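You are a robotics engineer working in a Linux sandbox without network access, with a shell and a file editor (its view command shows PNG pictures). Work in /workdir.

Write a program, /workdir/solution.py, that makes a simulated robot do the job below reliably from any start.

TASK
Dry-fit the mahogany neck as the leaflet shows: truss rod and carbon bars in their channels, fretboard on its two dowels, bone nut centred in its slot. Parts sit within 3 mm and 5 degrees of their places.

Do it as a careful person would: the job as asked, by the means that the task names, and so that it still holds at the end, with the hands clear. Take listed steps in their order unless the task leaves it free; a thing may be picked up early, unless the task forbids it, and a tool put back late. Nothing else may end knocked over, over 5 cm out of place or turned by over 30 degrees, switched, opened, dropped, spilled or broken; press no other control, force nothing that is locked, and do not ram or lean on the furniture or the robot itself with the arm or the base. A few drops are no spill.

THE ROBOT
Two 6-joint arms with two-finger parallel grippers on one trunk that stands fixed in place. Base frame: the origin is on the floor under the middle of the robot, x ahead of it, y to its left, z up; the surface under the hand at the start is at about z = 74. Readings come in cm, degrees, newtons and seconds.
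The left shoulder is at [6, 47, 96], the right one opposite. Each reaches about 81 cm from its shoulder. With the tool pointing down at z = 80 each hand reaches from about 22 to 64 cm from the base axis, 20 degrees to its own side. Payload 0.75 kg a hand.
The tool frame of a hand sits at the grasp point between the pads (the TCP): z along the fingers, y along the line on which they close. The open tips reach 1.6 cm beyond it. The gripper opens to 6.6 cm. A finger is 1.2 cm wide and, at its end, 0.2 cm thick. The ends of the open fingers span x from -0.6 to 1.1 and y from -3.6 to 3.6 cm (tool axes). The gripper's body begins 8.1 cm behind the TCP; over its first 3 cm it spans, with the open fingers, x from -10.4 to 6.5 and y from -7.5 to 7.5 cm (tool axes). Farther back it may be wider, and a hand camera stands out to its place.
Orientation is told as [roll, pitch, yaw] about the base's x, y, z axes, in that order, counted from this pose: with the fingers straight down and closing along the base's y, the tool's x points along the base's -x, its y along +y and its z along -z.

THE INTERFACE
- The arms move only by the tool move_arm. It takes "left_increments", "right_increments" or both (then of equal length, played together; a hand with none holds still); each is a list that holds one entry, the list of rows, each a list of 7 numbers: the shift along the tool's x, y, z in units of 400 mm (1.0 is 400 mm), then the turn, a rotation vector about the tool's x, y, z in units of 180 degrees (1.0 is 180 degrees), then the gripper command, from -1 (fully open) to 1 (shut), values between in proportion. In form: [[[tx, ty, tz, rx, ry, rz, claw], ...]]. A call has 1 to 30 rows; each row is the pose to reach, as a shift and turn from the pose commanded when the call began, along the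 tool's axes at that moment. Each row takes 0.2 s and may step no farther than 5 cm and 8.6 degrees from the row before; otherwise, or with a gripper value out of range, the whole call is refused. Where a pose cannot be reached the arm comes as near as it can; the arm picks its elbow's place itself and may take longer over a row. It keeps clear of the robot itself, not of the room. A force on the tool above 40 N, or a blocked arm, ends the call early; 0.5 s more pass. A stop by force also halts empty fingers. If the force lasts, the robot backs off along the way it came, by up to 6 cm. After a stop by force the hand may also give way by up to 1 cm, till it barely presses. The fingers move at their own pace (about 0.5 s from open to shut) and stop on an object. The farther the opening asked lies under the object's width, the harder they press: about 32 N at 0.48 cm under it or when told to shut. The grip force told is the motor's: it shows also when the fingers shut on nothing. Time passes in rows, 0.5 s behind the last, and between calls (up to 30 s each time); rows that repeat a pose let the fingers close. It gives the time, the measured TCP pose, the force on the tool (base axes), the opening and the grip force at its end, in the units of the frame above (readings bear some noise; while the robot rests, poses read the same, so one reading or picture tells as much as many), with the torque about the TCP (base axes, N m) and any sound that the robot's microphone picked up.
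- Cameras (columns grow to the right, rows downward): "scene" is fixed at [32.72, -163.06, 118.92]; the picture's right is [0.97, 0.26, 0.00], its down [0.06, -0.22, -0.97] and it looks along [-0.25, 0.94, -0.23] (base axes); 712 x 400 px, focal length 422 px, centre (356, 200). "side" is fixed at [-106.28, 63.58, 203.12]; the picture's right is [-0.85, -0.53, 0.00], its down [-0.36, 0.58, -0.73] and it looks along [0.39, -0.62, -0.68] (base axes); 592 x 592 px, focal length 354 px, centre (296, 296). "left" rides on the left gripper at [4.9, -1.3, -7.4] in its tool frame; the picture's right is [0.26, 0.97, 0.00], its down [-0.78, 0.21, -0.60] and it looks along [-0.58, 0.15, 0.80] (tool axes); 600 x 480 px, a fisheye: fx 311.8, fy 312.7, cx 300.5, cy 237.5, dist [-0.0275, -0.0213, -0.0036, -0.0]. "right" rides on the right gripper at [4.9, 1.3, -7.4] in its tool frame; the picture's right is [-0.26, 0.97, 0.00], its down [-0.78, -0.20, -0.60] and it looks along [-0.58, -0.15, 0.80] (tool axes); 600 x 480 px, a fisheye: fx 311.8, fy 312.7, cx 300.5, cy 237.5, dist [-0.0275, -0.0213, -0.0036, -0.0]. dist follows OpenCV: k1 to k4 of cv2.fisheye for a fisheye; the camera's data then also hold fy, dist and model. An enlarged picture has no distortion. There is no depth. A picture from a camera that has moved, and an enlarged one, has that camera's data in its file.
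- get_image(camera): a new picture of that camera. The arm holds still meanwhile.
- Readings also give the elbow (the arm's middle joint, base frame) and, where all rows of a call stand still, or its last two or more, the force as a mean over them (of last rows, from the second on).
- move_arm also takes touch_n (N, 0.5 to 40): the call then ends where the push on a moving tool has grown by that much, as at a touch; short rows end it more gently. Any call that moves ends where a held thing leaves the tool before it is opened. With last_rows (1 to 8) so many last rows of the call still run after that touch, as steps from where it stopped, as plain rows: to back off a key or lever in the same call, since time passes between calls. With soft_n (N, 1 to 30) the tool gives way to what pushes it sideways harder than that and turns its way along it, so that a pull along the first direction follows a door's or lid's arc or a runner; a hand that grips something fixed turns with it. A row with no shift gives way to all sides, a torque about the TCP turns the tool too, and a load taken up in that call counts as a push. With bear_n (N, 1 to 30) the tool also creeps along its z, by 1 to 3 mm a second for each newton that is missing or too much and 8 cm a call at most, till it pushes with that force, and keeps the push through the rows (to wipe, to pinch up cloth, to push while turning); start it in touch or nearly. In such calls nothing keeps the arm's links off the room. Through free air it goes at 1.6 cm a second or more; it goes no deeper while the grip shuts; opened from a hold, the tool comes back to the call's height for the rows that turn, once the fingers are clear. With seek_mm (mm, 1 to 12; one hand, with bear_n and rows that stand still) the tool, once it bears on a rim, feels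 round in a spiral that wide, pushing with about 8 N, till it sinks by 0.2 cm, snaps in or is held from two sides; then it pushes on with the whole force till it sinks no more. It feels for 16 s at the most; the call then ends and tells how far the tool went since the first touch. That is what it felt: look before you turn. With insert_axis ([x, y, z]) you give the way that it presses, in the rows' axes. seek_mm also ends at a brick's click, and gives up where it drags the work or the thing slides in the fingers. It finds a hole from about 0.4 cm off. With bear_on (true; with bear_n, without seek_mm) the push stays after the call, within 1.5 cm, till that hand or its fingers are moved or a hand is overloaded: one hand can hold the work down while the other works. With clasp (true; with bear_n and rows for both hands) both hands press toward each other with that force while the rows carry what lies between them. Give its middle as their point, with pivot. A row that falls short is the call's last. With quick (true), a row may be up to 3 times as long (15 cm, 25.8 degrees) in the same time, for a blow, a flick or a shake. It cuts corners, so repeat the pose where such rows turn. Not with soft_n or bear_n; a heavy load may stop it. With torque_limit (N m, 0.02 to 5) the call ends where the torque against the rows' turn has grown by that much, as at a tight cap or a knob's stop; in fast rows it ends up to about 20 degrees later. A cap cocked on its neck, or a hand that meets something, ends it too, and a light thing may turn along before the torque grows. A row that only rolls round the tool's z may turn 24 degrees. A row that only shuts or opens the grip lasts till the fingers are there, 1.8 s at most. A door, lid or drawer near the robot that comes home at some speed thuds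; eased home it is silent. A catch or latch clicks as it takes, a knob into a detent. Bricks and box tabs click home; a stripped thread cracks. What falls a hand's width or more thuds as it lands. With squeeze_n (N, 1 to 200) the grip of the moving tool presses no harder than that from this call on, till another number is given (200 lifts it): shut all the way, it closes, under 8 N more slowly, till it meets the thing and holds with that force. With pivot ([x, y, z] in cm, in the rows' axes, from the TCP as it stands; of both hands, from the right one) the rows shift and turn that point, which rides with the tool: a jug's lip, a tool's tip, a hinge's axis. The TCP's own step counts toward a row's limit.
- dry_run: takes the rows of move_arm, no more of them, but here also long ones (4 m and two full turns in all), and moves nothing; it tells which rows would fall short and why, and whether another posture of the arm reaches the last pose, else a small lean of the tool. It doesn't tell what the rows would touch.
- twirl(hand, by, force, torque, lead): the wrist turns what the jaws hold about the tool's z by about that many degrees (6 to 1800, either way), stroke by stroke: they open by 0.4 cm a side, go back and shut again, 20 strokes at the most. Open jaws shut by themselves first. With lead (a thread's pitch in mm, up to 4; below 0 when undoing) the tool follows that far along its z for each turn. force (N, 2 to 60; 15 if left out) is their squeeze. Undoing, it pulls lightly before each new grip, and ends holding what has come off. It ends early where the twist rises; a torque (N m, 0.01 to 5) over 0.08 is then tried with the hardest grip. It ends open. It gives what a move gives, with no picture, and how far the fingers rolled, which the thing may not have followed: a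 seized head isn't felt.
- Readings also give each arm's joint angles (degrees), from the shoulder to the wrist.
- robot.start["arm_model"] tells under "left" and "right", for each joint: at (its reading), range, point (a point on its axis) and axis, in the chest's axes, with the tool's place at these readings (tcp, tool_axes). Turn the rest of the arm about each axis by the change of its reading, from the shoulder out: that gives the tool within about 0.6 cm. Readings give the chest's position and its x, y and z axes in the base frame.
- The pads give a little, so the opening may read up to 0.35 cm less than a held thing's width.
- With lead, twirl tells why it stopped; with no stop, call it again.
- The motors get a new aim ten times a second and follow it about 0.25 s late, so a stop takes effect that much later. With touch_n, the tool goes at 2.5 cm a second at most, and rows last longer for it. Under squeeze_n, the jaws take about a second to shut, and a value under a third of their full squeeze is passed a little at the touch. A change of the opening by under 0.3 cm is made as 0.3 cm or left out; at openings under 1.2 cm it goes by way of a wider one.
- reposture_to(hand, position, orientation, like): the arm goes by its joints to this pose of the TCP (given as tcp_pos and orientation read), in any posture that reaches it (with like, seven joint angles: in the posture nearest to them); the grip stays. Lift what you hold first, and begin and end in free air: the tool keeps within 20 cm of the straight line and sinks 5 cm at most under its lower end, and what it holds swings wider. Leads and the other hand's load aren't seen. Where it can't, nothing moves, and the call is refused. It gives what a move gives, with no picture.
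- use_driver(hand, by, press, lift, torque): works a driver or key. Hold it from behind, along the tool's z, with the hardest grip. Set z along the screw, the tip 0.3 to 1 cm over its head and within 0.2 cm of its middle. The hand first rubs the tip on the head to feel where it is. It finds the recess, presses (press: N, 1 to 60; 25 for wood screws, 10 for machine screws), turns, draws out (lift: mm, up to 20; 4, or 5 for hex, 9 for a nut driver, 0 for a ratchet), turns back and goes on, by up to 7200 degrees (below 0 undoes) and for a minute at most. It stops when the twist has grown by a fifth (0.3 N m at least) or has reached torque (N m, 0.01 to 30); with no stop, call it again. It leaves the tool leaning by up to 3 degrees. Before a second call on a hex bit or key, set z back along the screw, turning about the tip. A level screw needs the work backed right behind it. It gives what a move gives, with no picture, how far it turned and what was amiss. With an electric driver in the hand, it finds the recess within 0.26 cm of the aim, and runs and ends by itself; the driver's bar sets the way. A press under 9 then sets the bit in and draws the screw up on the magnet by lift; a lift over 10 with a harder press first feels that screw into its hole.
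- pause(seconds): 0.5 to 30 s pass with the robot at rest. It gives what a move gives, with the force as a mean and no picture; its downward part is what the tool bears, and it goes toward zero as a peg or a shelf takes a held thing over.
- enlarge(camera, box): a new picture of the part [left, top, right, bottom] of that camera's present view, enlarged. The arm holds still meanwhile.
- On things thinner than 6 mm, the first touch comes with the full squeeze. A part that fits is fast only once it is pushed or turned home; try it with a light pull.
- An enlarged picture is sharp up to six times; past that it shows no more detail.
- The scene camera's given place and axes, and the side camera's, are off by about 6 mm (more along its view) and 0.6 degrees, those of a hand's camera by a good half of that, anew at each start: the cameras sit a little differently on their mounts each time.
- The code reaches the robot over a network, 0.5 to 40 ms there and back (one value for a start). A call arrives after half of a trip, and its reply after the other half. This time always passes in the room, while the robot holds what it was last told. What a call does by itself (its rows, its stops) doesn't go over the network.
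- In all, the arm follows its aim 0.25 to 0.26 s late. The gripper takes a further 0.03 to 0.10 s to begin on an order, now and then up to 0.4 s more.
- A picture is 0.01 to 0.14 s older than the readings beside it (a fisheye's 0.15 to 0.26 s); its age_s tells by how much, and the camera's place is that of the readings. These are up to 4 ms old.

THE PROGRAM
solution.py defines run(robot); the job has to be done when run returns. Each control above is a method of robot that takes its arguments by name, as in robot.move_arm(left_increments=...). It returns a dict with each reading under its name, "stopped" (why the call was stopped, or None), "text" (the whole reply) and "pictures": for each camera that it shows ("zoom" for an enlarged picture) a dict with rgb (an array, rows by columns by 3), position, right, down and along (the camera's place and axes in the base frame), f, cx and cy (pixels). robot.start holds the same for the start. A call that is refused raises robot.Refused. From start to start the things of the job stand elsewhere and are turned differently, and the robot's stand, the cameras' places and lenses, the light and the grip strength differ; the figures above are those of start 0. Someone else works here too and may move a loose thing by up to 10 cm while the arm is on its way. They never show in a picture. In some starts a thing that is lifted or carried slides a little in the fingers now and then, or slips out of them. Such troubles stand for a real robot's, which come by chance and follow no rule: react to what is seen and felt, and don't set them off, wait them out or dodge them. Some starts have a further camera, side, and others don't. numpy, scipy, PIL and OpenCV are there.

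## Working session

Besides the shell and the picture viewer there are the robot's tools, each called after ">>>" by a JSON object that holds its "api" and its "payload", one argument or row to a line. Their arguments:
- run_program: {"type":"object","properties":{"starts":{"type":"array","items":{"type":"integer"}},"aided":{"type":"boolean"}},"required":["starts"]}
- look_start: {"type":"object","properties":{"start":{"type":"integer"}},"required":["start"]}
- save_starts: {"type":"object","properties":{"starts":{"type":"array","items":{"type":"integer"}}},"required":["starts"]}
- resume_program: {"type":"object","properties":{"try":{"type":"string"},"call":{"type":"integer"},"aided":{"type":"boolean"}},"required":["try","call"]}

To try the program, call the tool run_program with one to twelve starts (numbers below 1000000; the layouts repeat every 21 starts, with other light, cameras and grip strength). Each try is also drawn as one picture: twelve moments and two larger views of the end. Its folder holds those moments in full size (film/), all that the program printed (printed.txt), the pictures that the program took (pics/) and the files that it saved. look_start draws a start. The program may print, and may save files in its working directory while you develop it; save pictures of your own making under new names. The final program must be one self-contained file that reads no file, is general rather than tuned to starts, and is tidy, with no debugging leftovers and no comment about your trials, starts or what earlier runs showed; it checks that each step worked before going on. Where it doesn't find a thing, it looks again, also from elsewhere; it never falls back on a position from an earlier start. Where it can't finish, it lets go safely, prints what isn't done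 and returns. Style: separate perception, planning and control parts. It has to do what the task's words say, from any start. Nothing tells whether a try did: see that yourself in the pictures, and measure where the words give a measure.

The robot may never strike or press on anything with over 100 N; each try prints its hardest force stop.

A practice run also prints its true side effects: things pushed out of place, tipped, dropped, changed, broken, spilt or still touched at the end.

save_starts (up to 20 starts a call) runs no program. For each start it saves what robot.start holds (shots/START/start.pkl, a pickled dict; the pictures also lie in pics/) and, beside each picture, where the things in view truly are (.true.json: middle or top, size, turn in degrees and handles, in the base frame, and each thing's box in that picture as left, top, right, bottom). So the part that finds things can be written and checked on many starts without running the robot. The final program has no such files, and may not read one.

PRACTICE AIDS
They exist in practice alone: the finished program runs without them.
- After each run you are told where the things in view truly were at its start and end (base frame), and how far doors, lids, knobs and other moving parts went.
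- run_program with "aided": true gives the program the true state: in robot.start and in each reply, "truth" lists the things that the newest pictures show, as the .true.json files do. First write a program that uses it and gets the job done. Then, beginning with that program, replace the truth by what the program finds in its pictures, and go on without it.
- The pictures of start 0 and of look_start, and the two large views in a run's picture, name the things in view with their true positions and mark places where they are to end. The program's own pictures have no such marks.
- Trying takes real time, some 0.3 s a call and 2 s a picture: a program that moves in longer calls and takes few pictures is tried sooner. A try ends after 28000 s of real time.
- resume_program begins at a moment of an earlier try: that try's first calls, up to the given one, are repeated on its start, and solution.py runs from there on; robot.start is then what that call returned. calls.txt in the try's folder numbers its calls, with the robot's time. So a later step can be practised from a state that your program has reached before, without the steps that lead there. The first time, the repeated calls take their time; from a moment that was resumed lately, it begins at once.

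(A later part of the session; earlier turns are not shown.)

```bash
cd /workdir; rm -f resume.txt; grep -v '  look ' runs/046_start211/out.txt | sed -E 's/ sup [0-9./]+ x [0-9./]+//' | cut -c1-200 | head -70
```

```text
[  1 c781 770s] plan fretboard right cost 0.9 tip [0 0.47 -0.03] z [0 0.34 -0.94] y [1 0 0] q [47 42 86 20 36 128] [38 62 41 17 63 123] to (0.00 -8.54 3.40) y-0.0
[  5 c797 787s] measure fretboard (-12.89 -9.26 2.06) y-5.1 p-0.1 r0.4 d [0.05 -0.08 0.16][-0.1 0.4 -0.7] w 6.60 T[-12.9 -9.2 1.9] y-5 t0
      land 19/-9 49/3 5/9      land 8/4 8/-5
[  6 c803 792s] gripped 4.96 33N
[ 10 c816 809s] measure fretboard (-0.07 -8.86 5.20) y0.2 p-1.4 r0.3 d [-0.05 -0.03 0][0.4 -0.1 0.6] w 4.96 T[-0.1 -8.9 5.1] y0 t1
L 0 q [38.07 62.48 37.01 15.27 67.64 125.42] c-q [0.47 -0.13 0.16 -0.62 -0.67 0.34] miss [-0.2 0.07 -0.44] [-0.24 0.08 -0.34]
L 1 q [38.41 62.65 37.8 14.81 66.24 125.9] c-q [0.32 -0.47 0.49 -0.11 -0.24 -0.18] miss [-0.3 -0.09 0.21] [-0.04 -0.09 0.19]
L 2 q [38.59 61.61 39.72 14.76 65.72 125.89] c-q [0.2 -0.45 0.21 0.03 -0.29 -0.41] miss [0.13 0.03 0.27] [0.33 0.02 0.04]
L 3 q [38.56 61.56 38.99 14.76 66.01 126.11] c-q [0.18 -0.17 0.28 0.02 -0.15 -0.63] miss [-0.15 -0.1 -0.32] [0.19 -0.1 -0.32]
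L 4 q [38.57 61.5 38.8 14.89 66.31 125.93] c-q [0.15 -0.17 0.76 -0.07 -0.66 -0.58] miss [-0.02 -0.16 -0.52] [0.15 -0.16 -0.45]
L 5 q [38.56 61.58 38.3 14.91 66.39 125.92] c-q [0.12 -0.22 1.47 -0.05 -0.96 -0.72] miss [-0.15 -0.26 -0.81] [0.01 -0.26 -0.57]
L 6 q [38.4 61.47 40.51 15.2 64.83 125.24] c-q [0.14 -0.4 1.24 -0.12 -0.95 -0.72] miss [0.09 0.09 0.33] [0.22 0.09 0.4]
[ 14 c834 835s] measure fretboard (-0.24 -8.76 4.16) y-0.7 p-0.0 r-0.2 d [0.01 -0.25 -0.22][1.1 0.1 -0.6] w 4.95 T[-0.2 -8.9 4.1] y-1 t1
L 0 q [38.88 62.77 35.73 13.69 68.75 126.46] c-q [0.33 0.8 -1.71 -0.42 0.62 0.28] miss [-0.04 0.05 -0.42] [0.09 0.05 -0.39]
L 1 q [39 63.52 34.03 13.48 69.1 127.06] c-q [0.24 0.47 -0.09 -0.18 -0.04 -0.43] miss [-0.42 -0.25 -0.66] [-0.04 -0.24 -0.45]
L 2 q [39.03 62.58 37.31 13.68 67.32 126.18] c-q [0.21 0.14 0.28 -0.14 -0.51 -0.33] miss [0.17 0.04 0.22] [0.24 0.04 0.21]
L 3 q [39.04 63.02 36.31 13.64 67.7 126.45] c-q [0.16 -0.02 0.52 -0.13 -0.41 -0.54] miss [-0.02 -0.08 0.1] [0.17 -0.08 0.17]
[ 18 c849 855s] measure fretboard (-0.25 -8.38 4.44) y-0.6 p-1.0 r-0.5 d [-0.03 -0.02 -0.07][0.4 -0.1 -0.5] w 4.95 T[-0.2 -8.4 4.4] y-1 t1
L 0 q [39.19 63.2 36.27 13.61 67.73 126.47] c-q [0.01 -0.2 0.55 -0.1 -0.43 -0.56] miss [0 -0.14 0.06] [0.48 -0.13 0.31]
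L 1 q [38.79 63.55 34.35 13.53 69.13 125.83] c-q [0.16 0.03 1 -0.05 -0.67 -0.46] miss [-0.27 0.01 -0.64] [-0.19 0.02 -0.3]
L 2 q [38.86 63.37 36.49 13.58 68.19 125.73] c-q [0.29 0.07 0.08 -0.21 -0.67 -0.44] miss [0.21 0.32 0.61] [0.31 0.31 0.47]
L 3 q [38.87 64.18 33.8 13.53 69.52 125.81] c-q [0.3 -0.09 0.95 -0.22 -0.87 -0.27] miss [-0.05 -0.01 -0.13] [-0.12 0 0.01]
L 4 q [38.9 64.23 33.7 13.5 69.49 125.83] c-q [0.3 -0.21 1.2 -0.22 -0.93 -0.25] miss [-0.06 -0.05 -0.13] [-0.13 -0.04 0.02]
L 5 q [38.92 64.34 34.65 13.52 68.93 125.82] c-q [0.3 -0.41 0.48 -0.26 -0.49 -0.22] miss [0.11 0.11 0.64] [0.1 0.11 0.55]
L 6 q [38.92 64.26 33.51 13.5 69.68 125.81] c-q [0.3 -0.27 1.15 -0.27 -0.85 -0.11] miss [-0.02 -0.07 -0.2] [-0.15 -0.06 -0.05]
L 7 q [38.92 64.28 33.47 13.51 69.57 125.81] c-q [0.31 -0.38 1.45 -0.3 -0.9 -0.09] miss [-0.06 -0.1 -0.24] [-0.18 -0.1 -0.03]
L 8 q [38.94 64.34 34.34 13.48 69.13 125.92] c-q [0.3 -0.58 0.95 -0.29 -0.66 -0.18] miss [0.06 0.06 0.45] [0.07 0.06 0.39]
L 9 q [38.95 64.33 34.03 13.5 69.41 125.91] c-q [0.29 -0.56 0.98 -0.32 -0.69 -0.11] miss [0.08 0.01 0.26] [0.03 0.01 0.24]
L 10 q [38.94 64.23 33.83 13.49 69.71 125.93] c-q [0.3 -0.45 1.01 -0.34 -0.83 -0.09] miss [0.08 0.01 0.04] [0 0.01 0.04]
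L 11 q [38.96 64.23 33.78 13.48 69.53 125.91] c-q [0.27 -0.41 0.94 -0.33 -0.59 -0.02] miss [0.03 -0.06 -0.04] [-0.05 -0.05 0.04]
L 12 q [38.97 64.29 33.67 13.28 69.66 126.14] c-q [0.26 -0.51 1.14 -0.15 -0.76 -0.23] miss [-0.05 0.01 0.06] [-0.02 0.01 0]
[ 19 c861 875s] hover [0.05 -0.01 0.09] [0.02 -0.01 0.15] [0.03 -0.01 0.09]
[ 23 c873 899s] measure fretboard (-0.13 -8.58 3.68) y-0.1 p0.3 r-0.5 d [0 0 0.05][2 -0.2 0.2] w 4.94 T[-0.1 -8.6 3.6] y0 t1
[ 24 c873 899s] OFFSETS [-0.1 -0.04 0.42] [-0.15 -0.04 0.16] [-0.13 -0.04 0.26]
[ 28 c885 924s] measure fretboard (-0.10 -8.53 3.48) y0.0 p0.1 r0.1 d [0.03 0.06 0.06][-0.4 0.7 0.1] w 4.94 T[-0.1 -8.6 3.4] y0 t0
[ 29 c885 924s] OFFSETS [-0.11 0.01 0.1] [-0.09 0.01 0.05] [-0.1 0.01 0.08]
[ 33 c899 937s] measure fretboard (-0.08 -8.58 3.45) y-0.0 p0.0 r0.2 d [-0.08 -0.04 0.05][0 0.2 0] w 6.04 T[-0.1 -8.6 3.4] y0 t0
[ 34 c899 937s] OFFSETS [-0.08 -0.04 0.07] [-0.09 -0.04 0.03] [-0.09 -0.04 0.06]
All parts are seated.
[ 34 c899 937s] END
```

```bash
cd /workdir; ls; wc -l src/*
```

```text
__pycache__
att.py
brief.sh
build.py
c.sh
d.sh
det.py
detall.sh
dev.py
devlib.py
exp
hooks.py
log.sh
mock.py
mockall.sh
mont.py
pics
plot.py
refit.py
runs
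shots
show.py
slips.py
solution.py
src
src_bak_025
src_bak_031
src_bak_034
src_bak_035
src_bak_036
src_bak_037
src_bak_038
src_bak_039
src_bak_042
src_bak_043
src_bak_043b
src_bak_044
src_bak_045
start0
sub.py
v
    26 src/00_head.py
   184 src/10_geometry.py
   270 src/20_models.py
   212 src/25_parts.py
   401 src/30_perception.py
   126 src/40_calibration.py
   410 src/50_planning.py
   182 src/60_control.py
   351 src/70_workshop.py
   556 src/80_job.py
  2718 total
```

```bash
cd /workdir; cat src/60_control.py src/70_workshop.py
```

```text
# ======================================================================================================
# Control: moves a hand in spite of its soft, sticky joints, and takes its pictures
# ======================================================================================================
class Hand:
    """One arm with its gripper and camera. Each joint has some play from friction, a sag, and a stiffness in N cm."""
    PLAY = np.array([0.22, 0.75, 0.4, 0.2, 0.12, 0.25]) * DEG
    SAG = np.array([0, -0.55, 0.2, 0, -0.2, 0]) * DEG
    STIFFNESS = np.array([10, 28, 23, 3, 11, 2]) * 1000.0

    def __init__(self, robot, side):
        start = robot.start
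        self.robot, self.side = robot, side
        self.linkage = Linkage(start["arm_model"][side], np.array(start["chest position"]))
        self.calibration = Calibration(self.linkage, np.eye(4))
        self.read(start)
        self.command = self.linkage.forward(self.q)
        self.claw = -1.0
        self.bias, self.adrift, self.stopped = self.SAG, False, False
        self.held, self.busy, self.partner = None, False, None
        self.told_mount = inverse(self.command) @ View(start["pictures"][side]).reported
        self.mount = self.told_mount

    def read(self, reply):
        """Takes the joint angles from a reply, refined by its finer reading of the pose."""
        side = self.side
        self.angles = list(reply[f"{side}_joint angles"])
        q = np.array(self.angles)[JOINTS] * DEG * self.linkage.signs
        turned = Rotation.from_euler("xyz", reply[f"{side}_orientation"], degrees=True).as_matrix()
        told, tool = pose(reply[f"{side}_tcp_pos"], turned @ np.diag([-1.0, 1, -1])), self.linkage.forward(q)
        weights = 1 / spread(0.008, 0.04)
        slopes = np.vstack([self.linkage.jacobian(q) * weights[:, None], np.eye(6) * weights[-1]])
        misses = np.r_[twist_between(tool, told, origin(tool)) * weights, np.zeros(6)]
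        self.q = q + np.linalg.lstsq(slopes, misses, rcond=None)[0]
        self.opening, self.squeeze = reply[f"{side}_grip_width"], reply[f"{side}_grasp_force"]

    @property
    def tool(self):
        return self.calibration.tool(self.q)

    def send(self, commands, claws=None, **limit):
        """Plays commanded poses (base frame), with rows put in where a step would be too long.

        The elbow always stays a little bent. A stop is a setback, unless a limit on the force is given.
        """
        rows, last = [], self.command
        q = self.linkage.inverse(np.array([last, *commands]))
        commands = self.linkage.forward(bent(q[1:], min(17 * DEG, q[0, 2])))
        for command, claw in zip(commands, [self.claw] * len(commands) if claws is None else claws):
            rows += [(step, claw) for step in between(last, command, 4.5, 8 * DEG)]
            last = command
        for first in range(0, len(rows), 30):
            poses, grips = zip(*rows[first:first + 30])
            steps = inverse(self.command) @ np.array(poses)
            table = np.column_stack([origin(steps) / 40, rotvec(steps[:, :3, :3]) / np.pi, grips])
            reply = self.robot.move_arm(**{f"{self.side}_increments": [table.tolist()]}, **limit)
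            self.command, self.claw = poses[-1], grips[-1]
            self.read(reply)
            self.partner.read(reply)
            halt = reply["stopped"] or next((key for key in reply if "out of reach" in key), None)
            if halt:
                self.note("halt", self, reply)
                self.command, self.adrift, self.stopped = self.linkage.forward(self.q), True, True
                if limit:
                    return
                raise Trouble(f"the {self.side} arm stopped: {halt}")

    def follow(self, path, free=True):
        """Moves through joint readings, leading each joint by its sag and its friction."""
        commands, last, heading = [], self.q, np.zeros(6)
        for q in path:
            heading = np.clip(heading + (q - last) / (0.15 * DEG), -1, 1)
            commands.append(bent(q + self.bias + heading * self.PLAY, 18 * DEG))
            last = q
        self.send(self.linkage.forward(np.array(commands)))
        if free and self.adrift:
            self.command, self.adrift = self.linkage.forward(commands[-1] + self.q - path[-1]), False
        elif free:
            self.bias = self.bias + np.clip(path[-1] - self.q, -DEG, DEG) * 0.7

    def start_afresh(self, q):
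        """Goes to a posture close by, with the fingers down, by an absolute order: a stop leaves the commanded pose in doubt."""
        command = self.linkage.forward(q)
        with suppress(self.robot.Refused):
            self.read(self.robot.reposture_to(hand=self.side, position=origin(command).tolist(), orientation=[0, 0, 0],
                                              like=self.angles))
            self.command, self.bias, self.adrift, self.stopped = command, self.SAG, False, False

    def glide(self, goal, step=1.5, pivot=None, free=True):
        """Moves the tool in a straight line."""
        self.follow(self.calibration.joints(between(self.tool, goal, step, 4 * DEG, pivot)), free)

    def rise(self, height, up=Z):
        """Draws the tool back in a straight line, slowly at first, as far as the arm can follow."""
        steps = np.minimum(np.cumsum(np.minimum(0.15 * 2.0 ** np.arange(16), 1.5)), height)
        path = self.calibration.joints(shifted(self.tool, np.outer(np.unique(steps), up)))
        self.follow(path, free=False)

    def nudge(self, shifts, **limit):
        """Plays plain shifts from the present command; unlike turns, they leave the wrist's joints at rest."""
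        self.send(shifted(self.command, np.array(shifts) @ self.calibration.mounting()[:3, :3]), **limit)

    def slide(self, shift):
        """Nudges the tool on till it has truly moved by a small shift."""
        goal, way = origin(self.tool) + shift, unit(shift)
        for _ in range(5 + int(norm(shift) / 0.2)):
            rest = (goal - origin(self.tool)) @ way
            if rest < 0.06:
                return
            self.nudge(np.outer((0.5, 1), min(rest, 0.25) * way))

    def push(self, depth, force):
        """Goes straight down, by no more than the depth, till it pushes with the force."""
        self.nudge(np.outer(np.linspace(0, depth, 26)[1:], -Z), touch_n=force)

    def sink(self, spot, depth, across, sway, most, gate=0.0):
        """Wiggles a spot of the tool down from free air by a depth, and returns how far it got.

        While it sticks, the push grows up to the most, but only once it has sunk past the gate. Soft joints would turn
        a plain shift into a slanting push, so each one is led by as much as it gives under a straight one.
        """
        axes, linkage = self.calibration.mounting()[:3, :3], self.linkage
        lever = (spot - origin(self.tool)) @ axes
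        give = linkage.jacobian(self.q).T @ np.r_[-Z, np.cross(lever, -Z)] / self.STIFFNESS
        local, aim, force = point(inverse(self.tool), spot), self.command, 0.0
        self.nudge(np.outer(np.arange(1, 6) * 0.1, -Z))
        sunk = spot[2] - point(self.tool, local)[2]
        while sunk < depth - 0.1 and force <= (most if sunk > gate else 3):
            loaded = linkage.forward(linkage.inverse(shifted(aim, -sunk * Z)) + force * give)
            self.send(shifted(loaded, wiggle(across, min(0.3, depth - sunk + 0.05), sway) @ axes), touch_n=40)
            before, sunk = sunk, spot[2] - point(self.tool, local)[2]
            self.note("sank", force, point(self.tool, local) - spot)
            force += (sunk < before + 0.06 or sunk <= gate) * (3 + 0.3 * force)
        self.send([shifted(aim, -sunk * Z)] * 2)
        return sunk

    def settle(self, marks, targets, slack, up=Z, tries=36, first=1):
        """Lands again and again in the same way, correcting its aim ever less, till points of the tool meet their targets."""
        back = self.calibration.mounting()[:3, :3].T
        aside = back.T @ np.cross(Z, unit(origin(self.command) - self.linkage.shoulder))
        path = np.array([rise * up - off * aside for rise, off in
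                         ((1.2, 0.1), (2.4, 0.6), (2.4, 0.6), (1.6, 0.3), (0.8, 0), (0.4, 0), (0.2, 0), (0, 0))])
        last = np.zeros(6)
        for attempt in range(tries):
            tool = self.tool
            misses = (targets - carry(tool, marks)) / slack
            self.note("land", attempt, misses * slack)
            if attempt >= first and abs(misses).max() < 1 + 0.07 * attempt:
                return
            slopes = point_slopes(carry(tool, marks) - origin(tool)) / np.ravel(slack)[:, None]
            damping = np.diag(spread(1.0, 0.25) ** -2)
            twist = np.linalg.solve(slopes.T @ slopes + damping, slopes.T @ misses.ravel())
            far = abs(misses * slack).max() > 0.7 and (slopes @ twist) @ (slopes @ last) > 0
            twist = last = twist * (1 if attempt < 2 or far else max(0.3, 1 / attempt))
            aim = twisted(self.command, (twist.reshape(2, 3) @ back.T).ravel(), origin(self.command))
            self.send(shifted(aim, path @ back.T))
        raise Trouble(f"the {self.side} hand does not come to its place")

    def note(self, *what):
        pass

    def rest(self):
        self.send([self.command] * 2)

    def grip(self, opening):
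        claw = float(np.clip(1 - 2 * opening / FULL_OPENING, -1, 1))
        if claw != self.claw:
            self.send([self.command] * 4, [claw] * 4)

    def picture(self, box=None):
        """A view, placed by the calibration; with a box, an enlarged one."""
        reply = self.robot.enlarge(camera=self.side, box=box) if box else self.robot.get_image(camera=self.side)
        view = View(reply["pictures"]["zoom" if box else self.side])
        view.q = self.q = self.linkage.inverse(view.reported @ inverse(self.told_mount))
        view.fingers = [solid.at(inverse(self.mount)) for solid in finger_solids(self.opening)]
        view.place = self.calibration.tool(view.q) @ self.mount
        return view

    def zoom(self, wide, spot, radius):
        """Enlarges the part of the wide view that shows so many cm around a spot."""
        half = float(np.clip(radius * wide.focal / norm(spot - wide.eye), 50, 150))
        centre = np.clip(wide.pixels(spot), half, (wide.width - half, wide.height - half))
        return self.picture([*map(float, centre - half), *map(float, centre + half)])
# ======================================================================================================
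# The workshop: both hands, what is known of the bench, and how that knowledge is got
# ======================================================================================================
class Workshop:
    """The two hands and what is known of the things on the bench."""
    SURVEY = (((0, 24), (0, 0)), ((-19, 29), (-12, 4)), ((-19, 15), (-13, 0)), ((-19, 1), (-12, -4)), ((-13, 18), (10, 0)),
              ((-10, -4), (0, -3)), ((9, 4), (-2, -4)), ((10, 26), (0, 8)), ((10, 16), (-14, 0)))

    def __init__(self, robot):
        self.hands = [Hand(robot, "right"), Hand(robot, "left")]
        self.hands[0].partner, self.hands[1].partner = self.hands[::-1]
        self.parts = [Part(kind) for kind in KINDS for _ in kind.goals]
        self.leaflet = leaflet_solid(np.array([(15, -35, 0), (15, 35, 0)]))
        self.stands = {}
        self.surveys = 0

    def solids(self, *without):
        """All known bodies on the bench, but for the given parts, stands or the neck."""
        things = [(shape, place) for shape, place in ((NECK, pose()), *self.stands.items()) if shape not in without]
        things += [(part.shape, part.place) for part in self.parts if part.place is not None and part not in without]
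        deck = DECK.at(self.hands[0].calibration.mounting())
        return [self.leaflet, deck, *HARDWARE_TRAY, *(solid for shape, place in things for solid in shape.solids_at(place))]

    def screens(self, kind, part=None):
        """All that may hide a part. A long one that lies flush in its channel still shows its upper edges."""
        return self.solids(NECK, part) + [solid.grown(-0.13 * kind.long) for solid in NECK.solids]

    def park(self, hand):
        """Takes an empty hand up and back to its own side."""
        home, route = home_posture(hand), None
        if hand.calibration.tools and norm(hand.q - home) > 5 * DEG:
            hand.rise(max(0.1, 9 - origin(hand.tool)[2]))
            route = plan_route(hand, hand.calibration.tool(home), self.solids(), hand.partner)
        hand.follow(joint_steps(hand.q, home) if route is None else route)
        if hand.stopped:
            hand.start_afresh(home)
        hand.grip(FULL_OPENING)

    def go(self, hand, *goals):
        """Moves a hand to the first of the tool poses that it can get to; if need be, free hands make way first."""
        for idle in (None, *(free for free in (hand.partner, hand) if not free.busy)):
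            if idle:
                self.park(idle)
            routes = (plan_route(hand, goal, self.solids(hand.held), hand.partner) for goal in goals)
            route = next((route for route in routes if route is not None), None)
            if route is not None:
                return hand.follow(route)
        self.note("noway", hand, goals)
        raise Trouble(f"there is no way for the {hand.side} hand")

    def look(self, hand, spots=()):
        """Takes a wide picture and enlargements of (spot, radius), and finds the hand's true pose from the neck.

        The last fit leaves out the jig's cross edges, since the neck has some play along it.
        """
        other = hand.partner
        arm = gripper_solids(other.tool, other.opening)
        wide = hand.picture()
        wide.screens = arm
        views = [wide] + [hand.zoom(wide, np.array(spot, float), radius) for spot, radius in spots
                          if wide.shows(spot + np.array([0 * Z, X, -X, Y, -Y]) * radius / 3, 25).sum() > 1]
        for view in views:
            view.screens = [solid.grown(0.06) for solid in self.solids(NECK)] + arm
            view.fingers += [finger.at(inverse(view.place) @ other.tool) for finger in finger_solids(other.opening)]
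        tool, doubt = hand.calibration.tool(wide.q), hand.calibration.doubt(wide.q)
        error = np.sqrt(np.trace(doubt[:3, :3]) + np.trace(doubt[3:, 3:]) * wide.eye[2] ** 2)
        fit = fit_shape(views, NECK, pose(), 4 * doubt, narrowing(0.3), origin(tool))
        if error > 0.45 or fit.quality < 0.6:
            guess = search_neck(wide, pose(), 2 + min(2 * error, 4), np.arange(-4, 4.1, 1), (-3, 0, 3), 0.15)
            second = fit_shape(views, NECK, guess, 4 * doubt + np.diag(spread(0.5, 1) ** 2), narrowing(0.5), origin(tool))
            fit = max(fit, second, key=lambda fit: fit.quality)
        self.note("look", hand, views, fit, error)
        correction = pose()
        if fit.quality > 0.55 and fit.count > 120:
            fit = fit_shape(views, BARE_NECK, fit.place, spread(0.15, 0.3), narrowing(0.15), origin(tool))
< truncated lines 258-270 >
...n (-3.3, 3.3)]
        for view in tips:
            view.place, view.fingers = pose(), []
        shape = Shape([], fingertip_edges(hand.opening), fuzz=0.001)
        for shift in sorted(itertools.product(signed(1), signed(1), signed(0.7, 1.4, 2.1)), key=norm):
            guess = shifted(inverse(hand.told_mount), np.multiply(shift, (0.45, 0.45, 1)))
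            fit = fit_shape(tips, shape, guess, spread((0.4, 0.4, 0.8), 0.4), narrowing(0.6), 0 * Z)
            if fit.support > 0.85:
                hand.mount = inverse(fit.place)
                self.note("mount", twist_between(hand.told_mount, hand.mount, origin(hand.mount)), shift, fit.support)
                return True
        return False

    def sight_neck(self, hand, guesses, shift, closely):
        """Starts the hand's calibration afresh from a search for the neck; returns the fit."""
        wide, fits = hand.picture(), []
        fitted = [solid.grown(0.1) for part in self.parts if part.goal is not None for solid in part.shape.solids_at(part.goal)]
        shape = Shape(NECK.solids + fitted, NECK.edges, fuzz=NECK.fuzz)
        for guess in guesses:
            guess = search_neck(wide, guess, shift, np.arange(-15, 15.1, 1.5), (-3, 0, 3), 0.3)
            guess = search_neck(wide, guess, 3, np.arange(-2, 2.1, 0.5), (-2, -1, 0, 1, 2), 0.15)
            fits.append(fit_shape([wide], shape, guess, spread(1.5, 3), narrowing(0.6), wide.eye))
            if fits[-1].quality > 0.75:
                break
        fit = max(fits, key=lambda fit: fit.support + fit.quality)
        if closely:
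            spots = [point(fit.place, (0, y, NECK_TOP)) for y in ((13, 26) if self.end_of(hand) > 0 else (-29, -22))]
            views = [wide] + [hand.zoom(wide, spot, 7) for spot in spots]
            fit = fit_shape(views, shape, fit.place, spread(1.5, 3), narrowing(0.6), wide.eye)
        self.note("first", hand, [wide], fit)
        if fit.support > 0.55 and fit.count > 100:
            neck = inverse(hand.calibration.mounting()) @ fit.place
            seen = inverse(fit.place) @ hand.calibration.tool(wide.q)
            level = pose((*origin(neck)[:2], 74), turn(np.arctan2(neck[1, 0], neck[0, 0]), Z))
            hand.calibration = Calibration(hand.linkage, inverse(level))
            hand.calibration.learn(wide.q, seen, np.diag(spread(0.2, 0.4) ** 2))
        return fit

    def find_neck(self, hand):
        """Ties the hand's camera to its fingertips, and the arm to the neck."""
        side = np.sign(hand.linkage.shoulder[1])
        for x, y, lean in ((40, 16, 14), (44, 24, 22), (36, 8, 6), (40, 32, 12), (46, 12, 22), (30, 20, 0)):
            hand.calibration = Calibration(hand.linkage, pose())
            tool = pose((x, side * y - 8, 98), turn(np.pi - lean * DEG, Y))
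            hand.follow(joint_steps(hand.q, hand.linkage.inverse(tool)))
            hand.rest()
            if not self.calibrate_camera(hand):
                continue
            self.sight_neck(hand, [pose((53, -10, 74), turn(heading, Z)) for heading in (0, np.pi)], 24, False)
            if hand.calibration.tools and self.face_landmark(hand):
                fit = self.sight_neck(hand, [pose()], 12, True)
                if fit.quality > 0.65 and fit.cross_count > 25:
                    return
        hand.calibration = Calibration(hand.linkage, pose())
        raise Trouble("the neck was not found")

    def knows_neck(self, hand):
        """Tells whether the neck is where the hand's calibration has it."""
        if not hand.calibration.tools or not self.face_landmark(hand):
            return False
        wide, spot = hand.picture(), self.landmark(hand)
        wide.screens = [solid.grown(0.06) for solid in self.solids(NECK)]
        fits = (fit_shape([wide], shape, pose(), spread(0.4, 0.6), narrowing(0.5), wide.eye) for shape in (NECK, NECK_SURROUND))
        return any(fit.quality > 0.6 and norm(point(fit.place, spot) - spot) < 0.4 for fit in fits)

    def landmark(self, hand):
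        return np.array([-2, 21 * self.end_of(hand) - 3, NECK_TOP])

    def face_landmark(self, hand):
        """Brings the hand's camera over its end of the neck; tells whether it gets there."""
        with suppress(Trouble):
            self.view_from(hand, self.landmark(hand), 28 * Z)
            return True
        return False

    def end_of(self, hand):
        """+1 for the hand at the neck's head, -1 for the one at its heel."""
        return np.sign(hand.linkage.shoulder[1] * hand.calibration.base[1, 1])

    def nearer_hand(self, spot):
        return min(self.hands, key=lambda hand: norm(point(hand.calibration.mounting(), hand.linkage.shoulder) - spot))

    def view_from(self, hand, spot, offset):
        """Brings the hand's camera near to a place beside a spot, and turns it to the spot."""
        other = hand.partner
        options = viewpoints(hand, spot, self.solids(), other, [other.q])
        options.sort(key=lambda option: option[2] + norm(option[0] - spot - offset) / 3)
        hand.grip(FULL_OPENING)
        self.go(hand, *(tool for _, tool, _ in options[:5]))
        hand.rest()

    def survey(self):
        """Pictures of the whole bench, each place from several sides, and from other sides at each call.

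        The front edge is always seen from before it, so that a part there shows against the bench.
        """
        views, angle = [], self.surveys * 100 * DEG
        self.surveys += 1
        for hand in self.hands:
            self.park(hand.partner)
            if not self.knows_neck(hand):
                self.find_neck(hand)
            mirror = (1, self.end_of(hand), 1)
            for place, offset in self.SURVEY:
                spot = np.array([*place, 0.0]) * mirror
                swing = turn(angle if on_bench(spot, 5) else 0.6 * np.sin(angle), Z)
                self.view_from(hand, spot, swing @ (*offset, 27) * mirror)
                views += self.look(hand, [(spot + 6 * Y, 11), (spot - 6 * Y, 11)])
        return views

    def take_stock(self):
        """Finds the stands and every part that is not seated."""
        views = self.survey()
        loose = [part for part in self.parts if part.goal is None]
        for view in views:
            view.screens = NECK.solids[:3]
        chart = Chart(views)
        self.leaflet = chart.leaflet() or self.leaflet
        chart.erase(self.leaflet)
        for shape, yaws in ((BLOCK, np.arange(0, 90, 3)), (ROD_REST, np.arange(-90, 90, 2))):
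            for score, place in chart.search(shape, yaws, [0], 4, [])[:1]:
                lift = place[2, 3] + shape.corners[:, 2].min()
                if score > 0.55 and lift < 0.35:
                    place = shifted(place, -lift * Z)
                    self.stands[shape] = fit_shape(near_views(views, shape, place), shape, place,
                                                   spread((0.5, 0.5, 0.01), (0.01, 0.01, 3)), narrowing(0.6)).place
        for part in (part for part in loose if part.place is not None):
            part.earlier, part.place = part.place, None
        rest = self.stands.pop(BOARD_REST, None) if any(part.kind is BOARD_KIND for part in loose) else None
        for kind in (BOARD_KIND, ROD_KIND, BAR_KIND, NUT_KIND, DOWEL_KIND):
            if kind is NUT_KIND:
                sticks = [carry(part.place, np.outer((-0.5, 0.5), part.shape.size * Y)) for part in self.parts
                          if part.kind in (ROD_KIND, BAR_KIND) and part.place is not None]
                for view in views:
                    view.screens = NECK.solids[:3]
                chart = Chart(views, sticks)
                chart.erase(self.leaflet)
            for part in (part for part in loose if part.kind is kind):
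                self.identify(part, chart, views)
                self.note("found", part)
                if kind is BOARD_KIND:
                    self.place_rest(part.place, rest)

    def place_rest(self, board, earlier):
        """The fretboard's rest stays where it was, unless the fretboard is there now. At first it is hidden under that."""
        if earlier is None:
            if board is not None and lies_on_rest(board):
                self.stands[BOARD_REST] = pose(origin(board) * (1, 1, 0), levelled(board))
        elif board is None or clearance(carry(board, BOARD.wires), BOARD_REST.solids_at(earlier)) > -0.38:
            self.stands[BOARD_REST] = earlier

    def identify(self, part, chart, views):
        """Looks for a part that has no place yet. A long one does not come to lie the other way round."""
        kind, earlier = part.kind, part.earlier
        for view in views:
            view.screens = self.screens(kind)
        for goal in kind.goals if kind is BAR_KIND else ():
            if clearance(origin(goal), self.solids(NECK)) > 0.1 and lies_flush(views, goal, 0.6):
                part.place = goal
                return
        solids = self.solids() + [underpinned(other.shape.solids_at(other.place)[0]) for other in self.parts
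                                  if kind is DOWEL_KIND and other.kind is BOARD_KIND and other.place is not None]
        yaws = kind.yaws
        if earlier is not None and kind in (ROD_KIND, BOARD_KIND):
            yaws = yaws[turn(yaws * DEG, Z) @ Y @ earlier[:3, 1] > 0]
        found = chart.search(kind.shape, yaws, kind.tilts, 20 if kind.long else 40, solids)
        guesses = [place for score, place in found[:4 if kind.long else 10] if score > 0.15]
        guesses += [place @ pose(slide * Y) for place in guesses[:kind.long] for slide in (-1.2, -0.6, 0.6, 1.2)]
        if earlier is not None:
            guesses += [earlier, *(goal for goal in kind.goals if norm(origin(goal) - origin(earlier)) < 2.5)]
        fits = (fit_loose(near_views(views, kind.shape, guess), kind, guess) for guess in guesses)
        candidates = [(fit.quality * min(1, fit.count / 30) + chart.score(kind.shape, fit.place), fit)
                      for fit in fits if self.is_possible(kind, fit.place, solids)]
        for merit, fit in sorted(candidates, key=lambda entry: -entry[0])[:3]:
            self.note("candidate", kind, merit, fit)
            if not kind.long and merit > 0.5:
                fit = self.inspect(kind, fit.place)
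            if fit.quality > 0.6 and merit > (0.9 if kind.long else 0.5) and self.is_possible(kind, fit.place, solids):
                part.place, part.on_its_side = fit.place, fit.on_its_side
                return

    def is_possible(self, kind, place, solids):
        """Tells whether a part can be at a place: in no other thing and, if it is small, at its seat or free on the bench."""
        centre, others = origin(place), self.solids(NECK)
        if clearance(centre, others) < 0.1 or clearance(carry(place, kind.shape.wires), others) < -0.38:
            return False
        seated = any(norm(origin(goal) - centre) < 1.5 for goal in kind.goals)
        return kind.long or seated or (on_bench(centre + X, 0.4) and clearance(centre, solids) > 0)

    def inspect(self, kind, place):
        """Fits a small part to close pictures from two sides."""
        hand = self.nearer_hand(origin(place))
        self.park(hand.partner)
        views = []
        for offset in ((-14, 0, 20), (0, 16 * self.end_of(hand), 19)):
            self.view_from(hand, origin(place), np.array(offset))
            views += self.look(hand, [(origin(place), 4)])
        for view in views:
            view.screens = self.solids()
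        fit = fit_shape(views, kind.shape, place, 2 * kind.doubt, narrowing(0.7))
        self.note("inspect", hand, views, fit, kind)
        return fit if fit.count > 30 else Fit(place, fit.information)

    def side_views(self, part, place):
        """Low views across both ends of a long part."""
        views = []
        for hand in self.hands:
            hand.busy = False
        for spot in carry(place, np.outer((-0.35, 0.35), part.shape.size * Y)):
            hand = self.nearer_hand(spot)
            way = (point(hand.calibration.mounting(), hand.linkage.shoulder) - spot) * X
            self.view_from(hand, spot, 18 * unit(way) + 12 * Z)
            views += self.look(hand, [(spot, 5)])
        for view in views:
            view.screens = view.screens + self.screens(part.kind, part)
        self.note("side", views, place)
        return views

    def pictures_of(self, worker, part, marks, slack, to_grip):
        """Fresh views of a part, the other hand's from two sides and the worker's own.

        For a part that is to be gripped, they are placed by the worker's hand rather than by the neck.
        """
        kind, observer, looks = part.kind, worker.partner, []
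        spots = [(spot, 3.5) for spot in carry(part.place, marks[:2 if kind.long else 1])]
        observer.grip(FULL_OPENING)
        for tools in best_viewpoints(observer, worker, kind.shape, part.place, marks, slack, self.solids(part)):
            with suppress(Trouble):
                self.go(observer, *tools)
                observer.rest()
                looks += [(worker.q, view) for view in self.look(observer, spots)]
        views = self.look(worker, spots + [(point(worker.tool, TIP), 3.5)] * kind.long)
        for then, view in looks:
            if worker.held is part:
                view.place = worker.tool @ inverse(worker.calibration.tool(then)) @ view.place
            view.doubt = view.doubt + to_grip * views[0].doubt
        for view in views if to_grip else ():
            view.place, view.doubt = worker.calibration.tool(view.q) @ worker.mount, np.zeros((6, 6))
        views += [view for _, view in looks]
        for view in views:
            view.screens = view.screens + self.screens(kind, part)
        return views

    def measure(self, worker, part, marks, slack, doubt, pivot, others=(), to_grip=False):
        """Fits a part to fresh pictures: where it is thought to be, at the other poses, and where it may have slid to."""
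        kind, held = part.kind, worker.held is part
        views = self.pictures_of(worker, part, marks, slack, to_grip)
        if held:
            part.place = worker.tool @ part.hold
        fit = max((fit_shape(views, kind.shape, place, doubt, narrowing(0.5), pivot) for place in (part.place, *others)),
                  key=lambda fit: fit.merit * fit.quality)
        needed = fit.merit + 0.25 * abs(fit.merit) + 5
        for twist in kind.slips if held and fit.quality < 0.7 else ():
            slid = fit_shape(views, kind.shape, worker.tool @ twisted(part.hold, twist, TIP), doubt, narrowing(0.5), pivot)
            if slid.merit > max(needed, fit.merit):
                fit = slid
            if fit.quality > 0.85:
                break
        self.note("measure", worker, views, fit, part)
        if fit.quality < 0.5 or fit.count < 15:
            raise Trouble(f"the {kind.name} is not where it should be")
        part.place = fit.place
        if held:
            part.hold = inverse(worker.tool) @ part.place
```

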